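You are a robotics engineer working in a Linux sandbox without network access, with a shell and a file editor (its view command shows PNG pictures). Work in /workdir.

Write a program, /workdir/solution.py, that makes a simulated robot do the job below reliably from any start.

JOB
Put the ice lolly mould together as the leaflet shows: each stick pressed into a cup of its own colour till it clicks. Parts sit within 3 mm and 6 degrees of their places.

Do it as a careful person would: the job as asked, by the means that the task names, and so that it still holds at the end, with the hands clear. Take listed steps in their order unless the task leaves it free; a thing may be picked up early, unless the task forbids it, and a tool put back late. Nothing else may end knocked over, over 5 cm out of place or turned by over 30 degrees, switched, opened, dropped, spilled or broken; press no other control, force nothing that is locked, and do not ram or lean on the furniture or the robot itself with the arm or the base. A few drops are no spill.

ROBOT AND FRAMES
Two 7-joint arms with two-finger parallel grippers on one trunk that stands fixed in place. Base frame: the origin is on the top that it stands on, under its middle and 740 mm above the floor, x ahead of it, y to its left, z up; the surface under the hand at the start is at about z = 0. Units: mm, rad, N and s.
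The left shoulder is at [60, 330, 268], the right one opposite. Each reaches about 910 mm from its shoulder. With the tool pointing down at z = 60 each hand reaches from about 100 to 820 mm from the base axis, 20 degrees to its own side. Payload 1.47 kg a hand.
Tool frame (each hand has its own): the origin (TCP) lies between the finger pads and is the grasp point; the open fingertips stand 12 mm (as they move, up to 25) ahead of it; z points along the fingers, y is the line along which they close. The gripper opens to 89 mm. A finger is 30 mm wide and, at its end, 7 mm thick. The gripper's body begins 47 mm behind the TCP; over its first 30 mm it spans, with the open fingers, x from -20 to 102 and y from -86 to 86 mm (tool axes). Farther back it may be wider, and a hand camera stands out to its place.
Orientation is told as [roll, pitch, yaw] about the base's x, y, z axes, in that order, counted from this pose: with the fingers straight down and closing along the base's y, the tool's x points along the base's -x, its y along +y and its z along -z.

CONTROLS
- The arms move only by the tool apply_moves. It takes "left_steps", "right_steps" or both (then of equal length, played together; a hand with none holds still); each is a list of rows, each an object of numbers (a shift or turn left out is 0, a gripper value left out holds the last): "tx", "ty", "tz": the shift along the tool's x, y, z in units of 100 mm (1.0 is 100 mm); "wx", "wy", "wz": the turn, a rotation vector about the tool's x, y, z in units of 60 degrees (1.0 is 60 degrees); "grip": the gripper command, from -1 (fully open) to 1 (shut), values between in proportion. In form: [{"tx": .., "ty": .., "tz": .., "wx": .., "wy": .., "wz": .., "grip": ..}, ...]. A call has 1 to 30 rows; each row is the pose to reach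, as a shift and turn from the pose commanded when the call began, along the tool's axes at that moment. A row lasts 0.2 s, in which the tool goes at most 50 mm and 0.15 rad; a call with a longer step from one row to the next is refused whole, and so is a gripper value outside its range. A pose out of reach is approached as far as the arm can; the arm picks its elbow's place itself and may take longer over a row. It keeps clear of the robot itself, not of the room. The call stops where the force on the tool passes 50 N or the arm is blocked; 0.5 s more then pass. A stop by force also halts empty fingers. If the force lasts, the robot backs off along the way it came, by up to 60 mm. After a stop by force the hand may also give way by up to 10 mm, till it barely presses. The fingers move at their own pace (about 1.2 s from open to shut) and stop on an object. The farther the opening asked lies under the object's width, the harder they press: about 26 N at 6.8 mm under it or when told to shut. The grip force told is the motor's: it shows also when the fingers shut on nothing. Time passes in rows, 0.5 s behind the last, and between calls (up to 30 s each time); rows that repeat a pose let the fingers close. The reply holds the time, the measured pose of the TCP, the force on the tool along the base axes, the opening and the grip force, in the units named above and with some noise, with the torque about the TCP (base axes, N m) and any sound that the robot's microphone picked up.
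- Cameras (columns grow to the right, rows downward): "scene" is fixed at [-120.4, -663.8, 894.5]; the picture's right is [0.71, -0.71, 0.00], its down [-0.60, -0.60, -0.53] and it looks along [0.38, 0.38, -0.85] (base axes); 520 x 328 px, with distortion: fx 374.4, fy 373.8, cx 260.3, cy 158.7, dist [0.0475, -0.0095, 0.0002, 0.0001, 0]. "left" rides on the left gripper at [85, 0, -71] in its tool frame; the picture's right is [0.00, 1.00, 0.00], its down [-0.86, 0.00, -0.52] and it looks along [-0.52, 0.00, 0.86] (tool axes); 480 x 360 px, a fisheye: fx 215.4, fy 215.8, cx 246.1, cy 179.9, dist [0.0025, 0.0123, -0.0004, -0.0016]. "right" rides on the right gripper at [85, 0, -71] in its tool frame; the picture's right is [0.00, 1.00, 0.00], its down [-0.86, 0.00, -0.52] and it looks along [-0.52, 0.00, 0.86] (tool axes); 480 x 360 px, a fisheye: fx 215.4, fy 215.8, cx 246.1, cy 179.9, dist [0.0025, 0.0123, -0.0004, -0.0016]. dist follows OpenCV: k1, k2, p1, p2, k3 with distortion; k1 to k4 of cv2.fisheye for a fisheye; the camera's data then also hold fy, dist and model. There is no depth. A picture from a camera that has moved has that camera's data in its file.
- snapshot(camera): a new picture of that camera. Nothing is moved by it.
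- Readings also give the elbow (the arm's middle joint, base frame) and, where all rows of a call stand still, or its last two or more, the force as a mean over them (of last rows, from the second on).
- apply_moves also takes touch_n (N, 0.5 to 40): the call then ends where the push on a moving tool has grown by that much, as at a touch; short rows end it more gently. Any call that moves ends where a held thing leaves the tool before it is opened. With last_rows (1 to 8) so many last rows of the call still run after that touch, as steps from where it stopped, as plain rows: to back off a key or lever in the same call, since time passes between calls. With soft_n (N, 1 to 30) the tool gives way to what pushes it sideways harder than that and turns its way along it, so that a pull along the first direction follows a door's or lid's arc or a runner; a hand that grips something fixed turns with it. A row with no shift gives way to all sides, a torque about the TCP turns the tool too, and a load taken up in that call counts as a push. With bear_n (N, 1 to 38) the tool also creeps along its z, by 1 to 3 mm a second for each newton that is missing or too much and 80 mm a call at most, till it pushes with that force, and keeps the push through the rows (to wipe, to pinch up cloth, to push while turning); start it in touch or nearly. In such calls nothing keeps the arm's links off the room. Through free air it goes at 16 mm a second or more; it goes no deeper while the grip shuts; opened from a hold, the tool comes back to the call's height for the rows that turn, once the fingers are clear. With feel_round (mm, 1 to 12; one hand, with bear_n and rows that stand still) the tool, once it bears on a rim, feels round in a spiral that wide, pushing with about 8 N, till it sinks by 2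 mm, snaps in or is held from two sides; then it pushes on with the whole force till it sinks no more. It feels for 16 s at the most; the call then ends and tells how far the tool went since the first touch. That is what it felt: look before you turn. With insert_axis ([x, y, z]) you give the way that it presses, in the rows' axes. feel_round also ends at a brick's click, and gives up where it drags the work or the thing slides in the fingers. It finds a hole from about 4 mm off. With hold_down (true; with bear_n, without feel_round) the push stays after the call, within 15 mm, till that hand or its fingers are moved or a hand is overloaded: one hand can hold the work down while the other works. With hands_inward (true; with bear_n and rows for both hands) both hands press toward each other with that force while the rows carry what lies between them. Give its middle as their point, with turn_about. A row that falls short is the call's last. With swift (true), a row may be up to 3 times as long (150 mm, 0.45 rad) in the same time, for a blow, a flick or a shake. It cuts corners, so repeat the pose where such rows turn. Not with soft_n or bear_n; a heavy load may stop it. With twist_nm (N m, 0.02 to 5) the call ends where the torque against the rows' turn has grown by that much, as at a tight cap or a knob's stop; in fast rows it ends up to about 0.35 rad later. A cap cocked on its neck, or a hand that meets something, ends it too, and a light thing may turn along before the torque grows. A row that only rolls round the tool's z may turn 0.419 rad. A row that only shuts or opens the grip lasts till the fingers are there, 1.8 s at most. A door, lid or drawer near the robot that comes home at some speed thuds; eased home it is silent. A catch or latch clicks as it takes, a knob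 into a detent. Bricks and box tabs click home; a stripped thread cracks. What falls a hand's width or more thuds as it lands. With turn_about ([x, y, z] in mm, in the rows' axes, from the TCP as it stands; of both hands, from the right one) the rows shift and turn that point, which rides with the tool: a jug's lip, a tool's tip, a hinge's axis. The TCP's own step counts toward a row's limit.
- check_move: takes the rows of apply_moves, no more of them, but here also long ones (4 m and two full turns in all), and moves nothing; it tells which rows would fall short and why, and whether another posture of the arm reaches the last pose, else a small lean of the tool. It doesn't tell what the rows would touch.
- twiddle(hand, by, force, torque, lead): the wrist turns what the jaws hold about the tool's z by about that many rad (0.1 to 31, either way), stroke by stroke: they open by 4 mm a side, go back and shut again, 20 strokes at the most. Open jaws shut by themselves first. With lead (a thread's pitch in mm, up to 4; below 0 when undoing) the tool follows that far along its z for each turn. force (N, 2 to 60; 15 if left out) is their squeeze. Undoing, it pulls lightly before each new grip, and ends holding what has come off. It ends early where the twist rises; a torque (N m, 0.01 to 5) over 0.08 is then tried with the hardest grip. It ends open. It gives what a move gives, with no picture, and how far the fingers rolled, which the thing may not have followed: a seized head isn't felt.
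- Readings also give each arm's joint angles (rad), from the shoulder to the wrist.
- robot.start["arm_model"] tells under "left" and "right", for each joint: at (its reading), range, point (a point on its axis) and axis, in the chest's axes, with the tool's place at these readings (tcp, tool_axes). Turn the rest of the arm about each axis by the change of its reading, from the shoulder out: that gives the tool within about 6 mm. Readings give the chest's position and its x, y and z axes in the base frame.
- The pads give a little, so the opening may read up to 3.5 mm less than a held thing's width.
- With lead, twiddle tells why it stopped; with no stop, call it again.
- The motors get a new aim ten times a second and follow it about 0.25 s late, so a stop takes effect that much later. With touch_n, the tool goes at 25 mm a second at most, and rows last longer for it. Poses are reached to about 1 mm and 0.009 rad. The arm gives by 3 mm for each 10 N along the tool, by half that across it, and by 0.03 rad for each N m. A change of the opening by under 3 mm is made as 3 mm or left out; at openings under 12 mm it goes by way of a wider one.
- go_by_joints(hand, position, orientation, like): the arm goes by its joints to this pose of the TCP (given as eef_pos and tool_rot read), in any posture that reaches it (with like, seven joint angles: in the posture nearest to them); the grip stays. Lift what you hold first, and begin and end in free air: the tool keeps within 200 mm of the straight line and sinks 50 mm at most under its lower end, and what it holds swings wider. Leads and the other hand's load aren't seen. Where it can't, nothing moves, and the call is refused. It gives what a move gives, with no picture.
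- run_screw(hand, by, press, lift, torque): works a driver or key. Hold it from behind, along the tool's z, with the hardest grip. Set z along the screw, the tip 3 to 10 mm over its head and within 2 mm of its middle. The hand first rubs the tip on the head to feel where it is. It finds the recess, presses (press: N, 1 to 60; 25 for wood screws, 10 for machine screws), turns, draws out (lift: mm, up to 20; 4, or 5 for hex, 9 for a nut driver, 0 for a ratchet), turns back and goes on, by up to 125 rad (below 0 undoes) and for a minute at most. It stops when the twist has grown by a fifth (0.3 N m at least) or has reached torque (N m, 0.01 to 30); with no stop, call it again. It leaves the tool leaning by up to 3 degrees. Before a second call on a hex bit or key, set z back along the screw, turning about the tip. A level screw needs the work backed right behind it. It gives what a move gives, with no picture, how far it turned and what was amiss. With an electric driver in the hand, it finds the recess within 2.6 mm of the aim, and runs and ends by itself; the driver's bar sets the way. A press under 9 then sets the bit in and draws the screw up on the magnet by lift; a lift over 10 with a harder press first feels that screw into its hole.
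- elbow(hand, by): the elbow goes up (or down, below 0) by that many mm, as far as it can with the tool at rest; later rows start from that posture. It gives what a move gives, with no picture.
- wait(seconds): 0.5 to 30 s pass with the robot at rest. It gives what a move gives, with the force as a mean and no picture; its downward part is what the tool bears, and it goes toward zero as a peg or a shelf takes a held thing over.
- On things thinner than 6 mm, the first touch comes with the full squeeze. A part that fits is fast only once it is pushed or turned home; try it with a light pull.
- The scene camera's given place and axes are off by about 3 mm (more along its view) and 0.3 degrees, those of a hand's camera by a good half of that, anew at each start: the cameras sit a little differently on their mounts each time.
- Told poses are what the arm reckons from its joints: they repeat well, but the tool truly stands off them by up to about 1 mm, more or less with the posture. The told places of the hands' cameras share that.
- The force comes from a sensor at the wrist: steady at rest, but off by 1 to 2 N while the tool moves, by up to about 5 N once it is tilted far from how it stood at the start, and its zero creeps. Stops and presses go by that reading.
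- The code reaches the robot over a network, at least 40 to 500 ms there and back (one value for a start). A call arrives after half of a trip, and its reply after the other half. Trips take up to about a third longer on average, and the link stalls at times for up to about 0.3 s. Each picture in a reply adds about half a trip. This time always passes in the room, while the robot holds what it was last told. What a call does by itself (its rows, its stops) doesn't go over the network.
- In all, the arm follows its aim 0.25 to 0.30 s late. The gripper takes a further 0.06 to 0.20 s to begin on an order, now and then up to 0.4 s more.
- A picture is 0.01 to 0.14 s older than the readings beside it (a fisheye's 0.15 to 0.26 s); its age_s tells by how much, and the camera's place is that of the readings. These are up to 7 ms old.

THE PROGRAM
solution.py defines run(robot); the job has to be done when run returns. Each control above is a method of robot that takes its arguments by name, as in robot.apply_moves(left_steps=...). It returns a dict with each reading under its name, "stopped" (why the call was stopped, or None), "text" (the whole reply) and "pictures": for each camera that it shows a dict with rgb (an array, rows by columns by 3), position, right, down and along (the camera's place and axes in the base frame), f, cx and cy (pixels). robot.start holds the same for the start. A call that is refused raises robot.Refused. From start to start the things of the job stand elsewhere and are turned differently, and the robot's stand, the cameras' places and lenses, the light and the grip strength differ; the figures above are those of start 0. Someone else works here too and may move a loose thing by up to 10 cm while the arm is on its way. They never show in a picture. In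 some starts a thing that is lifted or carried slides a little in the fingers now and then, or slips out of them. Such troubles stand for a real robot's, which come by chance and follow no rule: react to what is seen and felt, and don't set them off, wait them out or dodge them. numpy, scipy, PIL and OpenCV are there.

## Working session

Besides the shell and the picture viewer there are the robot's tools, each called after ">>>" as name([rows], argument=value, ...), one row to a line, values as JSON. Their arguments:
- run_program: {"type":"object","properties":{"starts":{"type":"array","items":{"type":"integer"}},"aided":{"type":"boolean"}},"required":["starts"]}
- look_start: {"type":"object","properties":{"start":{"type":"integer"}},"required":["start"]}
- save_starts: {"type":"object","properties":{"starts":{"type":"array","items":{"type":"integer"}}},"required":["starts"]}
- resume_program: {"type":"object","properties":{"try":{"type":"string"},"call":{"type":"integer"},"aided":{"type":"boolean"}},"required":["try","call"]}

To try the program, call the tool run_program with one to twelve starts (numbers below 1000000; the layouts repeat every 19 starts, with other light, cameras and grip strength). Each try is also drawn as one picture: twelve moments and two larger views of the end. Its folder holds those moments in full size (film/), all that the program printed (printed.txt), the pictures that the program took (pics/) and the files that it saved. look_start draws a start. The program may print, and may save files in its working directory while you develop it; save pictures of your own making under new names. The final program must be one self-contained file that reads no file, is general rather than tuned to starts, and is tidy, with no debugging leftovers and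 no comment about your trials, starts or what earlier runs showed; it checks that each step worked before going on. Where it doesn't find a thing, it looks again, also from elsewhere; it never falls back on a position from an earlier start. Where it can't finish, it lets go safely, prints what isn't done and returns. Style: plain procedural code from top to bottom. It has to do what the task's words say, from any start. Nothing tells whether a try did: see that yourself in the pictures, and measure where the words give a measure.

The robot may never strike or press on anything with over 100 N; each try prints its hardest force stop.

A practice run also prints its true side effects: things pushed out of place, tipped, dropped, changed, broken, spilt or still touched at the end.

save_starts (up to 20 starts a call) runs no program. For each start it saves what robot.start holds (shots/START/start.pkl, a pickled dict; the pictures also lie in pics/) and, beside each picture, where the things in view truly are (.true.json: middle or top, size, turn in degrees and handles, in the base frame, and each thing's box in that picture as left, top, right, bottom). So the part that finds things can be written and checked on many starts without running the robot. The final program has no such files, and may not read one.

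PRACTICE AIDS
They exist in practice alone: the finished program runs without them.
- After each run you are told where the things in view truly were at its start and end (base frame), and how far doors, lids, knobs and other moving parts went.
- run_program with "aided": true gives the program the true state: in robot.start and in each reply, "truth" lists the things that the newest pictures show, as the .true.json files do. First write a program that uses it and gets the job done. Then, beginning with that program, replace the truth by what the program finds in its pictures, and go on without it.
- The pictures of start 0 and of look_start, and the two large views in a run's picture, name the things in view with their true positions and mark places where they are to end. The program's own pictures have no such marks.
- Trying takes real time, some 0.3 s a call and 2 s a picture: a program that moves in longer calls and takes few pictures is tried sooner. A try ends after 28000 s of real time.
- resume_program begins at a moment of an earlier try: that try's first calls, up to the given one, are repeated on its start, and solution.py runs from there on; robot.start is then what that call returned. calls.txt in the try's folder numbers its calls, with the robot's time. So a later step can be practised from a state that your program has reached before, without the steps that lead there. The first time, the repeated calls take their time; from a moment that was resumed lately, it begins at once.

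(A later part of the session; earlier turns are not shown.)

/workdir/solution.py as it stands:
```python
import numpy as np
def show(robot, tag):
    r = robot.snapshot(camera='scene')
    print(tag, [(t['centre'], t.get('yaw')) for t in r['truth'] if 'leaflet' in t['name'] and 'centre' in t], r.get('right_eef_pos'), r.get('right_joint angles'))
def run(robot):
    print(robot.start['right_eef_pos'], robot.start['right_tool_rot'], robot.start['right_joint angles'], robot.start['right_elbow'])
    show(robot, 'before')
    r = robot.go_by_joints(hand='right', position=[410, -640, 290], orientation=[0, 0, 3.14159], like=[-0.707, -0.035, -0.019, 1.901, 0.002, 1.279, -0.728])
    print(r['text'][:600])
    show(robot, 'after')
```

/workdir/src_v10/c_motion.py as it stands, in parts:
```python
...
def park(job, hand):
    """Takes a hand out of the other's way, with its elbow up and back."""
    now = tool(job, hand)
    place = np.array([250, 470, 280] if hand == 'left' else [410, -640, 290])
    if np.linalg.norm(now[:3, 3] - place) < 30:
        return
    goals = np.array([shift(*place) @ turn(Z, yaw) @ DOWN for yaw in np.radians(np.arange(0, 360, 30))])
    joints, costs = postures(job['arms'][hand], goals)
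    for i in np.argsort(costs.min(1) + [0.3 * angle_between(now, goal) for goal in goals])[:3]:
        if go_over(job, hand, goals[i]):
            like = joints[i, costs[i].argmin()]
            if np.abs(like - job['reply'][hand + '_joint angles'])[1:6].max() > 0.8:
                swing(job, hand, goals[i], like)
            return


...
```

View /workdir/v/m.png

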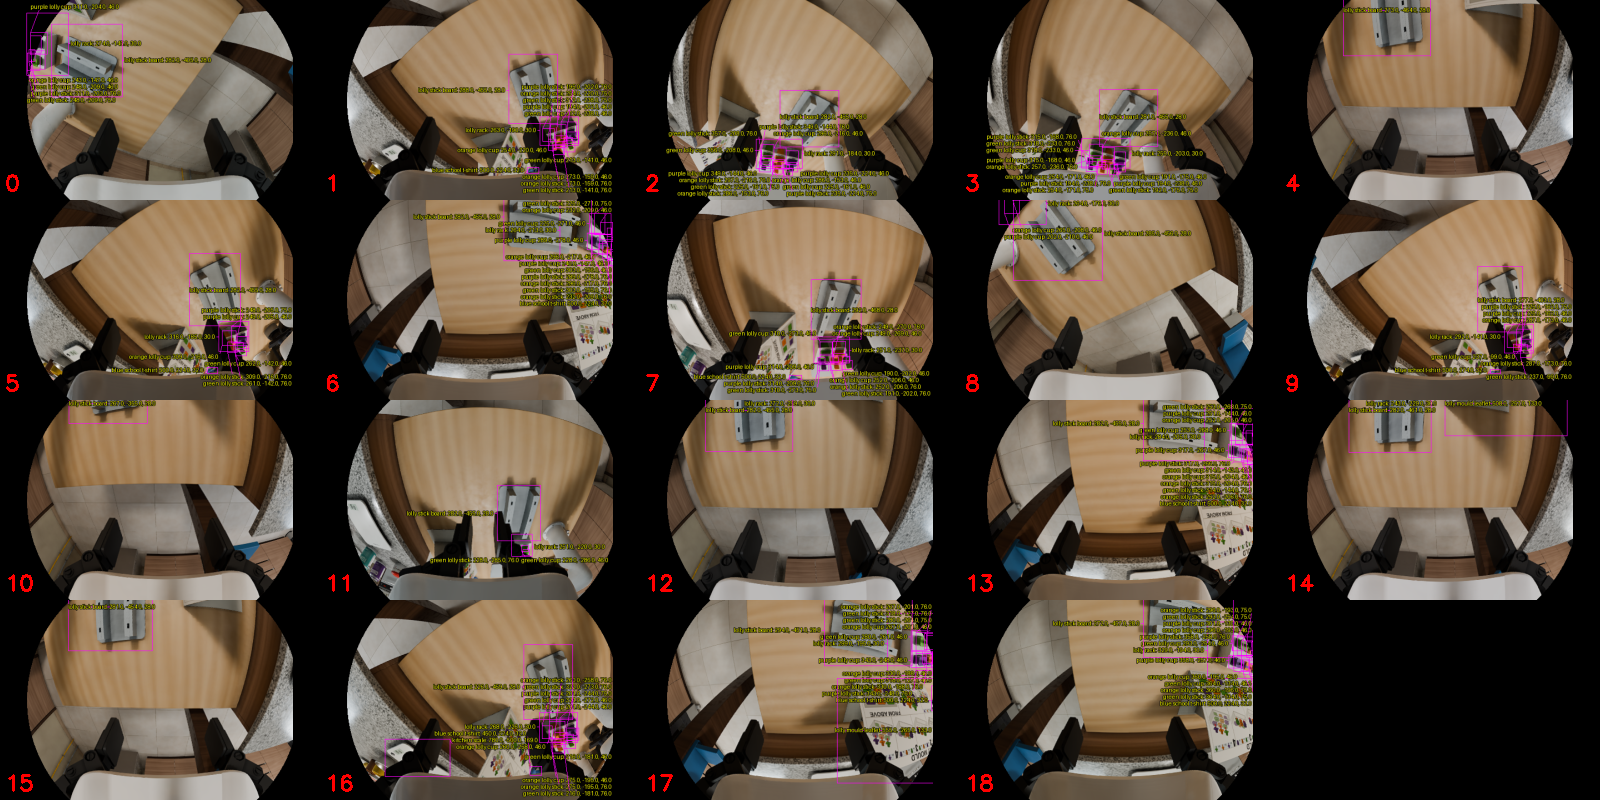

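```bash
cd /workdir && cp -r src src_v11 && sed -i "s/else \[410, -640, 290\])/else [350, -655, 300])/" src/c_motion.py && grep -n "350, -655" src/c_motion.py && ./mk.sh final && python - <<'E'
import ast,re
s=open('/workdir/solution.py').read(); t=ast.parse(s)
names=[n.name for n in t.body if isinstance(n,(ast.FunctionDef,ast.ClassDef))]+[x.id for n in t.body if isinstance(n,ast.Assign) for tt in n.targets for x in ast.walk(tt) if isinstance(x,ast.Name)]
print('unused:',[n for n in names if len(re.findall(r'\b'+n+r'\b',s))<2])
print('long lines:',[i+1 for i,l in enumerate(s.splitlines()) if len(l)>120])
print('io:',re.findall(r'open\(|pickle|imwrite|imread|truth|np\.load|np\.save',s))
print('prints:',[l.strip() for l in s.splitlines() if 'print(' in l])
for f in ast.walk(t):
    if isinstance(f,ast.FunctionDef):
        used={x.id for x in ast.walk(f) if isinstance(x,ast.Name) and isinstance(x.ctx,ast.Load)}
        un=[a.arg for a in f.args.args if a.arg not in used]+[x.id for x in ast.walk(f) if isinstance(x,ast.Name) and isinstance(x.ctx,ast.Store) and x.id not in used and x.id!='_']
        if un: print(f.name,un)
E
cat src/b_vision.py
```

```text
233:    place = np.array([250, 470, 280] if hand == 'left' else [350, -655, 300])
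1691 solution.py
unused: ['run']
long lines: []
io: []
prints: ["print('Nothing is done: the rack or the leaflet was not found.')", 'print(f"Not done: the {COLOURS[job[\'plan\'][hole]]} {kind} for hole {hole + 1}.")', "print('The mould is put together.')"]
# ---------------------------------------------------------------- pictures

def project(view, points):
    """Pixels of points in a fisheye picture."""
    local = (points - view['eye']) @ view['axes']
    side = np.hypot(local[..., 0], local[..., 1]) + 1e-9
    angle = np.arctan2(side, local[..., 2])
    k, square = view['dist'], angle * angle
    scale = angle * (1 + square * (k[0] + square * (k[1] + square * (k[2] + square * k[3])))) / side
    return (local[..., :2] * scale[..., None] * view['focal'] + view['centre']).astype(np.float32)


def sample(view, layer, points):
    """A layer of a view at a two-dimensional array of points."""
    return cv2.remap(view[layer], project(view, points), None, cv2.INTER_LINEAR)


def white_balance(picture):
    """The gains that take a strong colour cast away, judged by the gripper's body at the picture's lower edge."""
    body = picture['rgb'][-20:, 200:280].mean((0, 1)) + 1
    cast = np.log(body / body[1] / BODY_TINT)
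    return np.exp(-cast * ramp(np.abs(cast).max(), 0.07, 0.2)).astype(np.float32)


def make_view(picture, tcp, opening, mount, gains):
    """Prepares a picture. Its 'marks' tell how orange, green and purple a pixel is, and whether it is of use."""
    camera = np.eye(4)
    camera[:3] = np.array([picture['right'], picture['down'], picture['along'], picture['position']], float).T
    camera = camera @ mount
    view = dict(eye=camera[:3, 3], axes=camera[:3, :3], dist=picture['dist'],
                focal=np.array([picture['f'], picture['fy']]), centre=np.array([picture['cx'], picture['cy']]))
    image = cv2.GaussianBlur(picture['rgb'] * gains, (0, 0), 0.6)
    rows, columns = np.indices(image.shape[:2])
    free = (np.hypot(columns - picture['cx'], rows - picture['cy']) < 1.05 * picture['f']).astype(np.uint8)
    for low, high in gripper_boxes(opening, opening)[:6]:
        for side in (1, -1):
            pixels = project(view, carry(tcp, lattice(low - 1, high + 1, 12) * (1, side, 1)))
            cv2.fillConvexPoly(free, cv2.convexHull(pixels).round().astype(np.int32), 0)
    logs = np.log(image + 10)
    red, yellow = logs[..., 0] - logs[..., 1], logs[..., 1] - logs[..., 2]
    warmth = red + 0.5 * yellow
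    table = (free > 0) & (yellow > 0.12) & (yellow < 0.65) & (red > 0) & (red < 0.45) & (image[..., 1] > 60)
    table_warmth = np.percentile(warmth[table], 85) if table.sum() > 5000 else 0.45
    table_red = np.median((red - 0.62 * yellow)[table]) if table.sum() > 5000 else 0.0
    shiny = 0.7 * ramp(red - 0.62 * yellow - max(table_red, 0), 0.04, 0.11) * ramp(yellow, 0.04, 0.12)
    orange = np.maximum(ramp(warmth - table_warmth, 0.12, 0.45) * ramp(red, 0, 0.1) * ramp(yellow, -0.1, 0.05), shiny)
    green = ramp(np.minimum(0.35 * yellow - red, 0.25 - 2 * red), 0.08, 0.4) * ramp(yellow, -0.05, 0.1)
    purple = ramp(np.minimum(red - yellow, 4 * red), 0.08, 0.35) * ramp(-yellow, -0.02, 0.1)
    pale = (free > 0) & (np.abs(red) < 0.15) & (np.abs(yellow) < 0.2) & (image[..., 1] > 110)
    neutral = np.median((red - yellow)[pale]) if pale.sum() > 2000 else -0.02
    tint = cv2.GaussianBlur(red - yellow, (0, 0), 0.8) - neutral
    green = np.maximum(green, GLARE * pale * ramp(-tint, 0.03, 0.08) * ramp(-red, -0.02, 0.01))
    purple = np.maximum(purple, GLARE * pale * ramp(tint, 0.035, 0.08) * ramp(-yellow, -0.03, 0.01))
    lit = ramp(image.max(2), 10, 22)
    view['marks'] = np.dstack([orange, green, purple, lit]).astype(np.float32) * free[..., None]
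    view['clutter'] = (ramp(-red, 0.1, 0.25) * ramp(-yellow, 0.1, 0.25) * free).astype(np.float32)
    view['image'] = image
    return view


def bare(marks):
    """How surely marks show something that is no part."""
    return marks[..., 3] * (1 - ramp(marks[..., :3].max(-1), 0.3, 0.9))


def in_sight(view, points, fixtures):
    """Which points are not hidden behind the rack, the stand or the leaflet."""
    seen = np.ones(points.shape[:-1], bool)
    for name, pose in fixtures.items():
        back = inverse(pose)
        eye = carry(back, view['eye'])
        rays = carry(back, points) - eye + 1e-9
        for low, high in BOXES[name][:2]:
            a, b = (low - eye) / rays, (high - eye) / rays
            enter, leave = np.minimum(a, b).max(-1), np.maximum(a, b).min(-1)
            seen &= ~((enter < leave) & (enter > 0) & (enter < (np.inf if name == 'leaflet' else 1)))
    return seen


def evidence(view, colour, points, fixtures):
    """Above 0 where the colour shows, below 0 where the background does, and 0 where the view can't tell."""
    marks = sample(view, 'marks', points)
    own = marks[..., colour]
    foreign = ramp(marks[..., :3].sum(-1) - own, 0.2, 0.9)
    return (1.8 * own - 0.8) * marks[..., 3] * (1 - foreign) * in_sight(view, points, fixtures)


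def facing(view, centre):
    """Axes of the plane through a point that faces the camera."""
    ahead = unit(centre - view['eye'])
    right = unit(np.cross(view['axes'][:, 1], ahead))
    return np.array([right, np.cross(ahead, right), ahead])


def flatten(view, centre, axes, points):
    local = (points - view['eye']) @ axes.T
    return (local[..., :2] / local[..., 2:] * np.linalg.norm(centre - view['eye'])).astype(np.float32)


def silhouette(flat_pieces, size, step):
    mask = np.zeros((size, size), np.uint8)
    for flat in flat_pieces:
        corners = (cv2.convexHull(flat) / step + (size - 1) / 2) * 16
        cv2.fillConvexPoly(mask, corners.round().astype(np.int32), 1, cv2.LINE_8, 4)
    return mask


def window(view, centre, size, step):
    axes = facing(view, centre)
    line = (np.arange(size) - (size - 1) / 2) * step
    return axes, centre + line[None, :, None] * axes[0] + line[:, None, None] * axes[1]


def part_outline(view, part):
    """Points on a part's outline as a view sees it, and the way out at each."""
    centre, pieces = middle(part), corners_of(part)
    axes = facing(view, centre)
    flat = flatten(view, centre, axes, pieces)
    starts, ends = [], []
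    for corners, pixels in zip(pieces, flat):
        ring = corners[cv2.convexHull(pixels, returnPoints=False)[:, 0]]
        starts.append(ring)
        ends.append(np.roll(ring, -1, 0))
    starts, spans = np.vstack(starts), np.vstack(ends) - np.vstack(starts)
    across = np.cross(spans, unit(starts - view['eye']))
    lengths = np.linalg.norm(across, axis=1)
    covered = np.cumsum(lengths)
    places = np.arange(1.0, covered[-1], 2.0)
    edge = np.searchsorted(covered, places)
    points = starts[edge] + spans[edge] * (1 - (covered[edge] - places) / lengths[edge])[:, None]
    normals = unit(across[edge])
    beside = (flatten(view, centre, axes, points + 1.3 * normals) * 2 + 159.5).round().astype(int).clip(0, 319)
    outer = silhouette(flat, 320, 0.5)[beside[:, 1], beside[:, 0]] == 0
    return points[outer], normals[outer]


def fixture_outline(view, pose, edges):
    """Those edges of a level top that hide what lies behind them, and the way out at each."""
    points, out = carry(pose, edges[:, :3]), edges[:, 3:] @ pose[:3, :3].T
    rays = unit(points - view['eye'])
    clean = np.sum(out * rays, 1) > -0.12
    return points[clean], unit(np.cross(np.cross(Z, out), rays) * -1)[clean]


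def find_edges(view, points, normals, reach, colour=None):
    """How far along each normal the picture has an edge, of a colour or of any kind, and how sure that is."""
    step = max(np.linalg.norm(points.mean(0) - view['eye']) / view['focal'][0] / 2, reach / 14)
    offsets = np.arange(-int(reach / step) - 5, int(reach / step) + 6) * step
    probes = points[:, None] + offsets[:, None] * normals[:, None]
    image, marks = sample(view, 'image', probes), sample(view, 'marks', probes)
    inner, outer = marks[:, :-8], marks[:, 8:]
    offsets, rows = offsets[4:-4], np.arange(len(points))
    if colour is None:
        slope = np.linalg.norm(image[:, 5:-3] - image[:, 3:-5], axis=2)
        trust = bare(inner) * bare(outer) * slope / (slope + 15)
    else:
        own = marks[..., colour]
        trust = (own[:, 1:-7] + own[:, 2:-6] + own[:, 3:-5] - own[:, 5:-3] - own[:, 6:-2] - own[:, 7:-1]) / 3
    trust *= outer[..., 3]
    best = (trust * np.exp(-0.5 * (offsets / reach) ** 2))[:, 1:-1].argmax(1) + 1
    trust = trust[rows, best]
    if colour is not None:
        hues = image - image.mean(2, keepdims=True)
        slope = np.sum((hues[:, 5:-3] - hues[:, 3:-5]) * unit(hues[rows, best + 7] - hues[rows, best + 1])[:, None], 2)
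    for _ in range(2):
        best = (best + np.argmax([slope[rows, best + d] for d in (-1, 0, 1)], 0) - 1).clip(1, len(offsets) - 2)
    before, peak, after = (slope[rows, best + d] for d in (-1, 0, 1))
    fine = np.clip(0.5 * (after - before) / np.maximum(2 * peak - before - after, 1e-3), -0.6, 0.6)
    return offsets[best] + fine * step, ramp(trust, 0.15, 0.45)


def fit_part(part, views, fixtures, reaches, stiffness=(0, 0, 0, 0, 0, 0)):
    """Draws a part's outline onto the edges in the views.

    Stiffness holds it to its first pose, along and about its own axes.
    """
    part = dict(part)
    first, half = part['pose'], shift(z=HEIGHT[part['kind']] / 2)
    hold = np.array(stiffness) * (1, 1, 1, 900, 900, 900)
    for reach in reaches:
        frame = part['pose'] @ half
        gone = inverse(frame) @ first @ half
        matrix = np.diag(hold + (0.3, 0.3, 0.3, 150, 150, 150))
        pull = hold * np.r_[gone[:3, 3], Rotation.from_matrix(gone[:3, :3]).as_rotvec()]
        for view in views:
            points, normals = part_outline(view, part)
            offsets, trust = find_edges(view, points, normals, reach, part['colour'])
            weights = trust * in_sight(view, points, fixtures) / (1 + (offsets / (0.35 * reach)) ** 2)
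            weights *= min(1.0, (200 / np.linalg.norm(frame[:3, 3] - view['eye'])) ** 2)
            rows = np.c_[normals @ frame[:3, :3], np.cross(points - frame[:3, 3], normals) @ frame[:3, :3]]
            matrix += (rows.T * weights) @ rows
            pull += rows.T @ (weights * offsets)
        change = np.linalg.solve(matrix, pull)
        part['pose'] = frame @ shift(*change[:3]) @ turn(change[3:]) @ inverse(half)
    return part


def judge_part(part, views, fixtures):
    """Notes how much of its colour a part explains (score) and what share of its outline lies on edges (support)."""
    score, found, wanted = 0.0, 0.0, 1e-6
    for view in views:
        centre = middle(part) + 10 * unit(view['eye'] - middle(part))
        axes, points = window(view, centre, 76, 1.5)
        mask = silhouette(flatten(view, centre, axes, corners_of(part)), 76, 1.5) > 0
        score += 2.25 * evidence(view, part['colour'], points[mask][None], fixtures).sum()
        points, normals = part_outline(view, part)
        offsets, trust = find_edges(view, points, normals, 2.5, part['colour'])
        told = np.abs(evidence(view, part['colour'], (points - normals)[None], fixtures)[0]) > 0.1
        found += np.sum(told * trust * np.exp(-0.5 * (offsets / 1.2) ** 2))
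        wanted += told.sum()
    return dict(part, score=score / len(views), support=found / wanted, edges=found / len(views))


def best_views(views, point, count):
    """The nearest views that show a point."""
    cube = point + lattice((-12,) * 3, (12,) * 3, 24)[None]
    showing = [view for view in views if sample(view, 'marks', cube)[..., 3].mean() > 0.3]
    return sorted(showing, key=lambda view: np.linalg.norm(view['eye'] - point))[:count]


def is_over(fixtures, name, point):
    return name in fixtures and (np.abs(carry(inverse(fixtures[name]), point)[:2]) < (105, 67)).all()


def match_part(colour, spot, ground, views, fixtures):
    """The part that best explains the colour near a spot, of all the ways that one can rest on a ground so high."""
    centre = np.r_[spot[:2], ground + 35]
    views = best_views(views, centre, 4)
    if not views:
        return None
    line = np.arange(-30, 31, 2.0)
    moves = np.stack(np.meshgrid(line, line, [0.0]), -1).reshape(-1, 3)
    crops = []
    for view in views:
        axes, points = window(view, centre, 104, 2.0)
        cells = (flatten(view, centre, axes, centre + moves) / 2 + 20).round().astype(int).clip(0, 40)
        crops.append((view, axes, evidence(view, colour, points, fixtures).astype(np.float32), cells))
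    guesses = []
    for kind in PIECES:
        for axis, tilt, height in RESTS[kind]:
            rest = turn(axis, np.radians(tilt)) @ shift(z=-HEIGHT[kind] / 2)
            ring = []
            for yaw in np.radians(np.arange(0, 360 if tilt % 180 else 180, 15)):
                pose = shift(*centre[:2], height + (ground if tilt else ground / 3)) @ turn(Z, yaw) @ rest
                pieces, total = carry(pose, PIECES[kind]), 0
                for view, axes, crop, cells in crops:
                    mask = silhouette(flatten(view, centre, axes, pieces), 64, 2.0).astype(np.float32)
                    total = total + cv2.matchTemplate(crop, mask, cv2.TM_CCORR)[cells[:, 1], cells[:, 0]]
                ring.append((total.max(), dict(kind=kind, colour=colour, pose=shift(*moves[total.argmax()]) @ pose)))
            guesses += [g for i, g in enumerate(ring) if g[0] >= max(ring[i - 1][0], ring[(i + 1) % len(ring)][0])]
    guesses = sorted((guess for guess in guesses if intrusion(guess[1], fixtures) < 0.1), key=lambda guess: -guess[0])
    fits = [judge_part(fit_part(part, views, fixtures, (7, 5, 4, 3, 3), (0, 0, 0, 0.3, 0.3, 0.3)), views, fixtures)
            for total, part in guesses[:7] if total > 0.6 * guesses[0][0]]
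    fits = [part for part in fits
            if -9 < corners_of(part)[..., 2].min() < ground + 40 and intrusion(part, fixtures) < 0.04]
    if not fits:
        return None
    best = max(fits, key=lambda part: (is_sound(part), merit(part)))
    return judge_part(fit_part(best, views, fixtures, (3, 2, 2)), views, fixtures)


def match_seat(colour, spot, views, rack):
    """A cup of a colour that sits in the hole nearest to a spot."""
    pose = min((rack @ shift(*hole, SEAT['cup']) for hole in HOLES), key=lambda seat: apart(seat[:3, 3], spot))
    part, views = dict(kind='cup', colour=colour, pose=pose), best_views(views, carry(pose, 65 * Z), 3) or views
    return dict(judge_part(part, views, dict(rack=rack)), score=judge_part(part, views, {})['score'])


def match_on_rim(colour, seat, views, fixtures):
    """The stick that best fits the views, of those that lie on a seated cup's rim or are cocked in its mouth."""
    fits = [fit_part(dict(kind='stick', colour=colour, pose=seat @ shift(x, y, 4)), views, fixtures, (5, 4, 3, 2),
                     (0, 0, 1, 0.1, 0.1, 1)) for x in range(-10, 11, 5) for y in (-4, 0, 4)]
    return max((judge_part(fit, views, fixtures) for fit in fits), key=lambda fit: fit['edges'] * fit['support'])


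def merit(part):
    return part['score'] * (0.5 + part['support'])


def intrusion(part, fixtures):
    """The share of a part that would lie within the rack, but for its holes and open sides, or the stand's rails."""
    points, inside = carry(part['pose'], SKIN[part['kind']]), 0.0
    if 'rack' in fixtures:
        local = carry(inverse(fixtures['rack']), points)
        in_hole = (np.abs(local[:, None, :2] - HOLES) < (25, 16)).all(2).any(1)
        in_side = (np.abs(local[:, 1]) > 32) & (local[:, 2] < 44)
        inside += np.mean((np.abs(local) < (96, 58, 54)).all(1) & ~in_hole & ~in_side)
    if 'stand' in fixtures:
        body = points[(SKIN[part['kind']][:, 2] > 48) | (part['kind'] == 'cup')]
        local = np.abs(carry(inverse(fixtures['stand']), body) - (0, 0, 25))
        inside += np.mean((local[:, 0] < 96) & (np.abs(local[:, 1] - 40) < 7) & (local[:, 2] < 26))
    return inside


def is_sound(part):
    return part is not None and part['support'] > 0.45 and part['score'] > 200


def without(views, parts):
    """The views with parts that are known blanked out, but for what lies on them in another colour."""
    views = [dict(view, marks=view['marks'].copy()) for view in views]
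    for view in views:
        for part in parts:
            if (middle(part) - view['eye']) @ view['axes'][:, 2] > 30:
                mask = np.zeros(view['marks'].shape[:2], np.uint8)
                for pixels in project(view, corners_of(part)):
                    ring = cv2.convexHull(pixels).round().astype(np.int32)
                    cv2.fillConvexPoly(mask, ring, 1)
                    cv2.polylines(mask, [ring], True, 1, 2)
                marks = view['marks'][mask > 0]
                marks[:, part['colour']] = 0
                view['marks'][mask > 0] = marks * (marks[:, :3].max(1, keepdims=True) > 0.8)
    return views


def find_parts(views, fixtures, known, area):
    """All parts that the views show within an area, but for the known ones, and the coloured spots left unexplained."""
    views = without(views, known)
    (x0, x1), (y0, y1) = area
    grid = np.stack(np.meshgrid(np.arange(x0, x1, 5.0), np.arange(y0, y1, 5.0), (12, 24, 38, 52, 66, 80, 96)), -1)
    points = grid.reshape(len(grid), -1, 3)
    looks = []
    for view in views:
        rays = points - view['eye']
        steep = np.hypot(rays[..., 0], rays[..., 1]) < -1.3 * rays[..., 2]
        looks.append((project(view, points), steep & in_sight(view, points, fixtures)))
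    parts, unsure, tried = [], [], np.zeros(grid.shape[:2] + (3,), bool)
    for _ in range(30):
        votes, voters = 0, 0.7
        for view, (pixels, usable) in zip(views, looks):
            marks = cv2.remap(view['marks'], pixels, None, cv2.INTER_LINEAR) * usable[..., None]
            own, valid = marks[..., :3], marks[..., 3:]
            votes = votes + own
            voters = voters + valid - 0.8 * (own.sum(-1, keepdims=True) - own) * valid
        solid = ramp(votes / np.maximum(voters, 0.7), 0.45, 0.7).reshape(grid.shape)
        heat = cv2.GaussianBlur(solid.sum(2).astype(np.float32), (0, 0), 2.0) * ~tried
        row, column, colour = np.unravel_index(heat.argmax(), heat.shape)
        if heat.max() < 0.15:
            break
        spot = grid[row, column, 0]
        matches, grounds = [], (0, 52) if is_over(fixtures, 'stand', spot) else (0,)
        if is_over(fixtures, 'rack', spot):
            matches += filter(is_sound, [match_seat(int(colour), spot, views, fixtures['rack'])])
            grounds = (52, 78, 0)
        for ground in grounds:
            if all(part['support'] < 0.6 for part in matches):
                matches += filter(is_sound, [match_part(int(colour), spot, ground, views, fixtures)])
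        if matches:
            parts.append(max(matches, key=merit))
            views = without(views, parts[-1:])
        else:
            unsure.append((colour, spot))
            tried[..., colour] |= np.linalg.norm(grid[:, :, 0] - spot, axis=-1) < 30
    return parts, unsure


def edge_weights(view, points, misses, trust):
    """An edge counts the less, the farther it is from the camera and from where it was expected."""
    return trust / (1 + (misses / 0.3) ** 2) * (200 / np.linalg.norm(points - view['eye'], axis=1)) ** 2


def fit_fixture(pose, edges, views, reaches, riders=()):
    """Draws a level top's edges, and the parts that ride in it, onto the edges in the views.

    Gives its pose and the share of the edges that was found, with most weight on the worse of its two directions.
    """
    for reach in reaches:
        matrix, pull, found, wanted = np.diag([0.1, 0.1, 100.0]), np.zeros(3), np.zeros(2), np.full(2, 4.0)
        for view in views:
            outlines = [(*fixture_outline(view, pose, edges), None)]
            for part in riders:
                points, normals = part_outline(view, dict(part, pose=pose @ part['pose']))
                shown = (points[:, 2] > edges[0, 2] - 0.5) & (np.arange(len(points)) % 2 == 0)
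                outlines.append((points[shown], normals[shown], part['colour']))
            for points, normals, colour in outlines:
                offsets, trust = find_edges(view, points, normals, reach, colour)
                weights = edge_weights(view, points, offsets / reach, trust)
                rows = np.c_[normals[:, :2], np.cross(points - pose[:3, 3], normals)[:, 2]]
                matrix += (rows.T * weights) @ rows
                pull += rows.T @ (weights * offsets)
                inner, outer = sample(view, 'marks', np.array([points - 2 * normals, points + 2 * normals]))
                if colour is None:
                    told = bare(inner) * bare(outer)
                else:
                    told = np.maximum(bare(inner), inner[:, colour]) * outer[:, 3] * (1 - outer[:, colour])
                ways = unit(normals @ pose[:3, :2]) ** 2
                found += (told * trust * np.exp(-0.5 * offsets ** 2)) @ ways
                wanted += told @ ways
        change = np.linalg.solve(matrix, pull)
        pose = shift(*change[:2]) @ pose @ turn(Z, change[2])
    return pose, (found.sum() / wanted.sum() + (found / wanted).min()) / 2


def fit_mount(pose, views):
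    """How a camera truly sits on its hand, from views of the rack. Gives the correction and the rack's pose."""
    mount = np.zeros(6)
    doubt = np.array([2, 2, 2, 0.004, 0.004, 0.004, 100, 100, 1])
    for reach in np.repeat((7, 5, 3, 2), 3):
        matrix, pull = np.diag(9 / doubt ** 2), np.r_[-9 * mount / doubt[:6] ** 2, 0, 0, 0]
        for view in views:
            view = remount(view, shift(*mount[:3]) @ turn(mount[3:]))
            points, normals = fixture_outline(view, pose, RACK_EDGES)
            offsets, trust = find_edges(view, points, normals, reach)
            weights = edge_weights(view, points, offsets / reach, trust)
            rows = np.c_[-normals @ view['axes'], -np.cross(points - view['eye'], normals) @ view['axes'],
                         normals[:, :2], np.cross(points - pose[:3, 3], normals)[:, 2]]
            matrix += (rows.T * weights) @ rows
            pull += rows.T @ (weights * offsets)
        change = np.linalg.solve(matrix, pull)
        mount += change[:6]
        pose = shift(*change[6:8]) @ pose @ turn(Z, change[8])
    return shift(*mount[:3]) @ turn(mount[3:]), pose


def remount(view, mount):
    return dict(view, eye=view['eye'] + view['axes'] @ mount[:3, 3], axes=view['axes'] @ mount[:3, :3])


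def level_grid(area, step, height, margin=0):
    """Points in rows and columns over an area."""
    xs, ys = (np.arange(low - margin, high + margin, float(step)) for low, high in area)
    return np.stack(np.meshgrid(xs, ys, [height]), -1)[:, :, 0]


def edge_field(views, grid):
    """The edges that the views agree on in a level grid, as vectors of twice their direction."""
    field, voters = 0, 0.6
    for view in views:
        image, marks = sample(view, 'image', grid), sample(view, 'marks', grid)
        slopes = cv2.Sobel(image, -1, 1, 0) + 1j * cv2.Sobel(image, -1, 0, 1)
        square = np.sum(slopes ** 2, 2)
        near = np.linalg.norm(grid - view['eye'], axis=-1) < 1.7 * (view['eye'][2] - grid[..., 2])
        usable = near * cv2.erode(bare(marks), np.ones((3, 3)))
        field = field + usable * square / (np.abs(square) + 80 ** 2)
        voters = voters + usable
    field = field / voters
    return cv2.GaussianBlur(np.dstack([field.real, field.imag]).astype(np.float32), (0, 0), 1.0)


def find_fixture(edges, views, area, heading=0.0, riders=()):
    """Searches an area for the rack or the stand, turned up to a quarter either way from a heading."""
    yaws, scores = heading + np.radians(np.arange(-90, 90, 3)), 0
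    for height in np.unique(edges[:, 2]):
        field = edge_field(views, level_grid(area, 2, height, 140))
        level, matches = edges[edges[:, 2] == height], []
        for yaw in yaws:
            cells = (carry(turn(Z, yaw), level[:, :3]) / 2 + 70).round().astype(int)
            double = 2 * (yaw + np.arctan2(level[:, 4], level[:, 3]))
            template = np.zeros((141, 141, 2), np.float32)
            template[cells[:, 1], cells[:, 0]] = np.c_[np.cos(double), np.sin(double)]
            matches.append(cv2.matchTemplate(field, template, cv2.TM_CCORR))
        scores = scores + np.array(matches)
    fits = []
    for _ in range(10):
        i, row, column = np.unravel_index(scores.argmax(), scores.shape)
        scores[np.arange(i - 2, i + 3) % len(yaws), max(row - 3, 0):row + 4, max(column - 3, 0):column + 4] = -np.inf
        pose = shift(area[0][0] + 2 * column, area[1][0] + 2 * row) @ turn(Z, yaws[i])
        near = best_views(views, carry(pose, edges[0, 2] * Z), 3)
        fits.append(fit_fixture(pose, edges, near or views, (5, 3, 2), riders))
    return max(fits, key=lambda fit: fit[1])


def find_clutter(views, area):
    """Points round things that are none of the job's, as far as their bluish colour tells them from the table."""
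    grid = level_grid(area, 10, 20)
    voters = 0.5 + sum(sample(view, 'marks', grid)[..., 3] for view in views)
    share = sum(sample(view, 'clutter', grid) for view in views) / voters
    ground = grid[cv2.morphologyEx(share, cv2.MORPH_OPEN, np.ones((4, 4))) > 0.4]
    return np.vstack([ground + Z * height for height in (0, 30, 60, 85)])


def read_leaflet(views):
    """Finds the leaflet, which leans behind the work, by its plan of the rack.

    Gives its pose, the plan's colours (back row first, left to right) and a score.
    """
    patches = np.array([(126 + 43 * i, 64.5 + 22.5 * j, 0) for j in (1, -1) for i in (-1, 0, 1)])
    inside = (patches[:, None] + [(x, y, 0) for x in (-11, 11) for y in (-6, 6)]).reshape(-1, 3)
    blanks = np.array([(126 + 21.5 * i, 64.5 + 22.5 * j, 0) for i in range(-3, 4) for j in range(-2, 3)
                       if i % 2 or j % 2 == 0])
    places = level_grid(((330, 620), (-380, 120)), 4, 0)
    best = (-1.0, None, None)
    for yaw in np.radians(np.arange(-115, -64, 5)):
        lean = turn(Z, yaw) @ turn(X, LEAFLET_LEAN)
        points = places.reshape(-1, 1, 3).astype(np.float32) + carry(lean, np.vstack([inside, blanks]))
        marks = sum(sample(view, 'marks', points) for view in views)
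        shares = marks[..., :3] / (marks[..., 3:] + 0.5)
        colours = shares[:, :len(inside)].reshape(-1, 6, 4, 3).mean(2)
        scores = (colours.max(2).mean(1) + colours.max(2).min(1)) / 2 - 2 * shares[:, len(inside):].sum(2).mean(1)
        i = scores.argmax()
        if scores[i] > best[0]:
            best = (scores[i], shift(*places.reshape(-1, 3)[i]) @ lean, colours[i].argmax(1).tolist())
    return best[1], best[2], best[0]
```

```bash
cd /workdir && cp solution.py dev/final_v12.py && md5sum solution.py
```

```text
d78266dc7358d2210f5826c6e97ec520  solution.py
```

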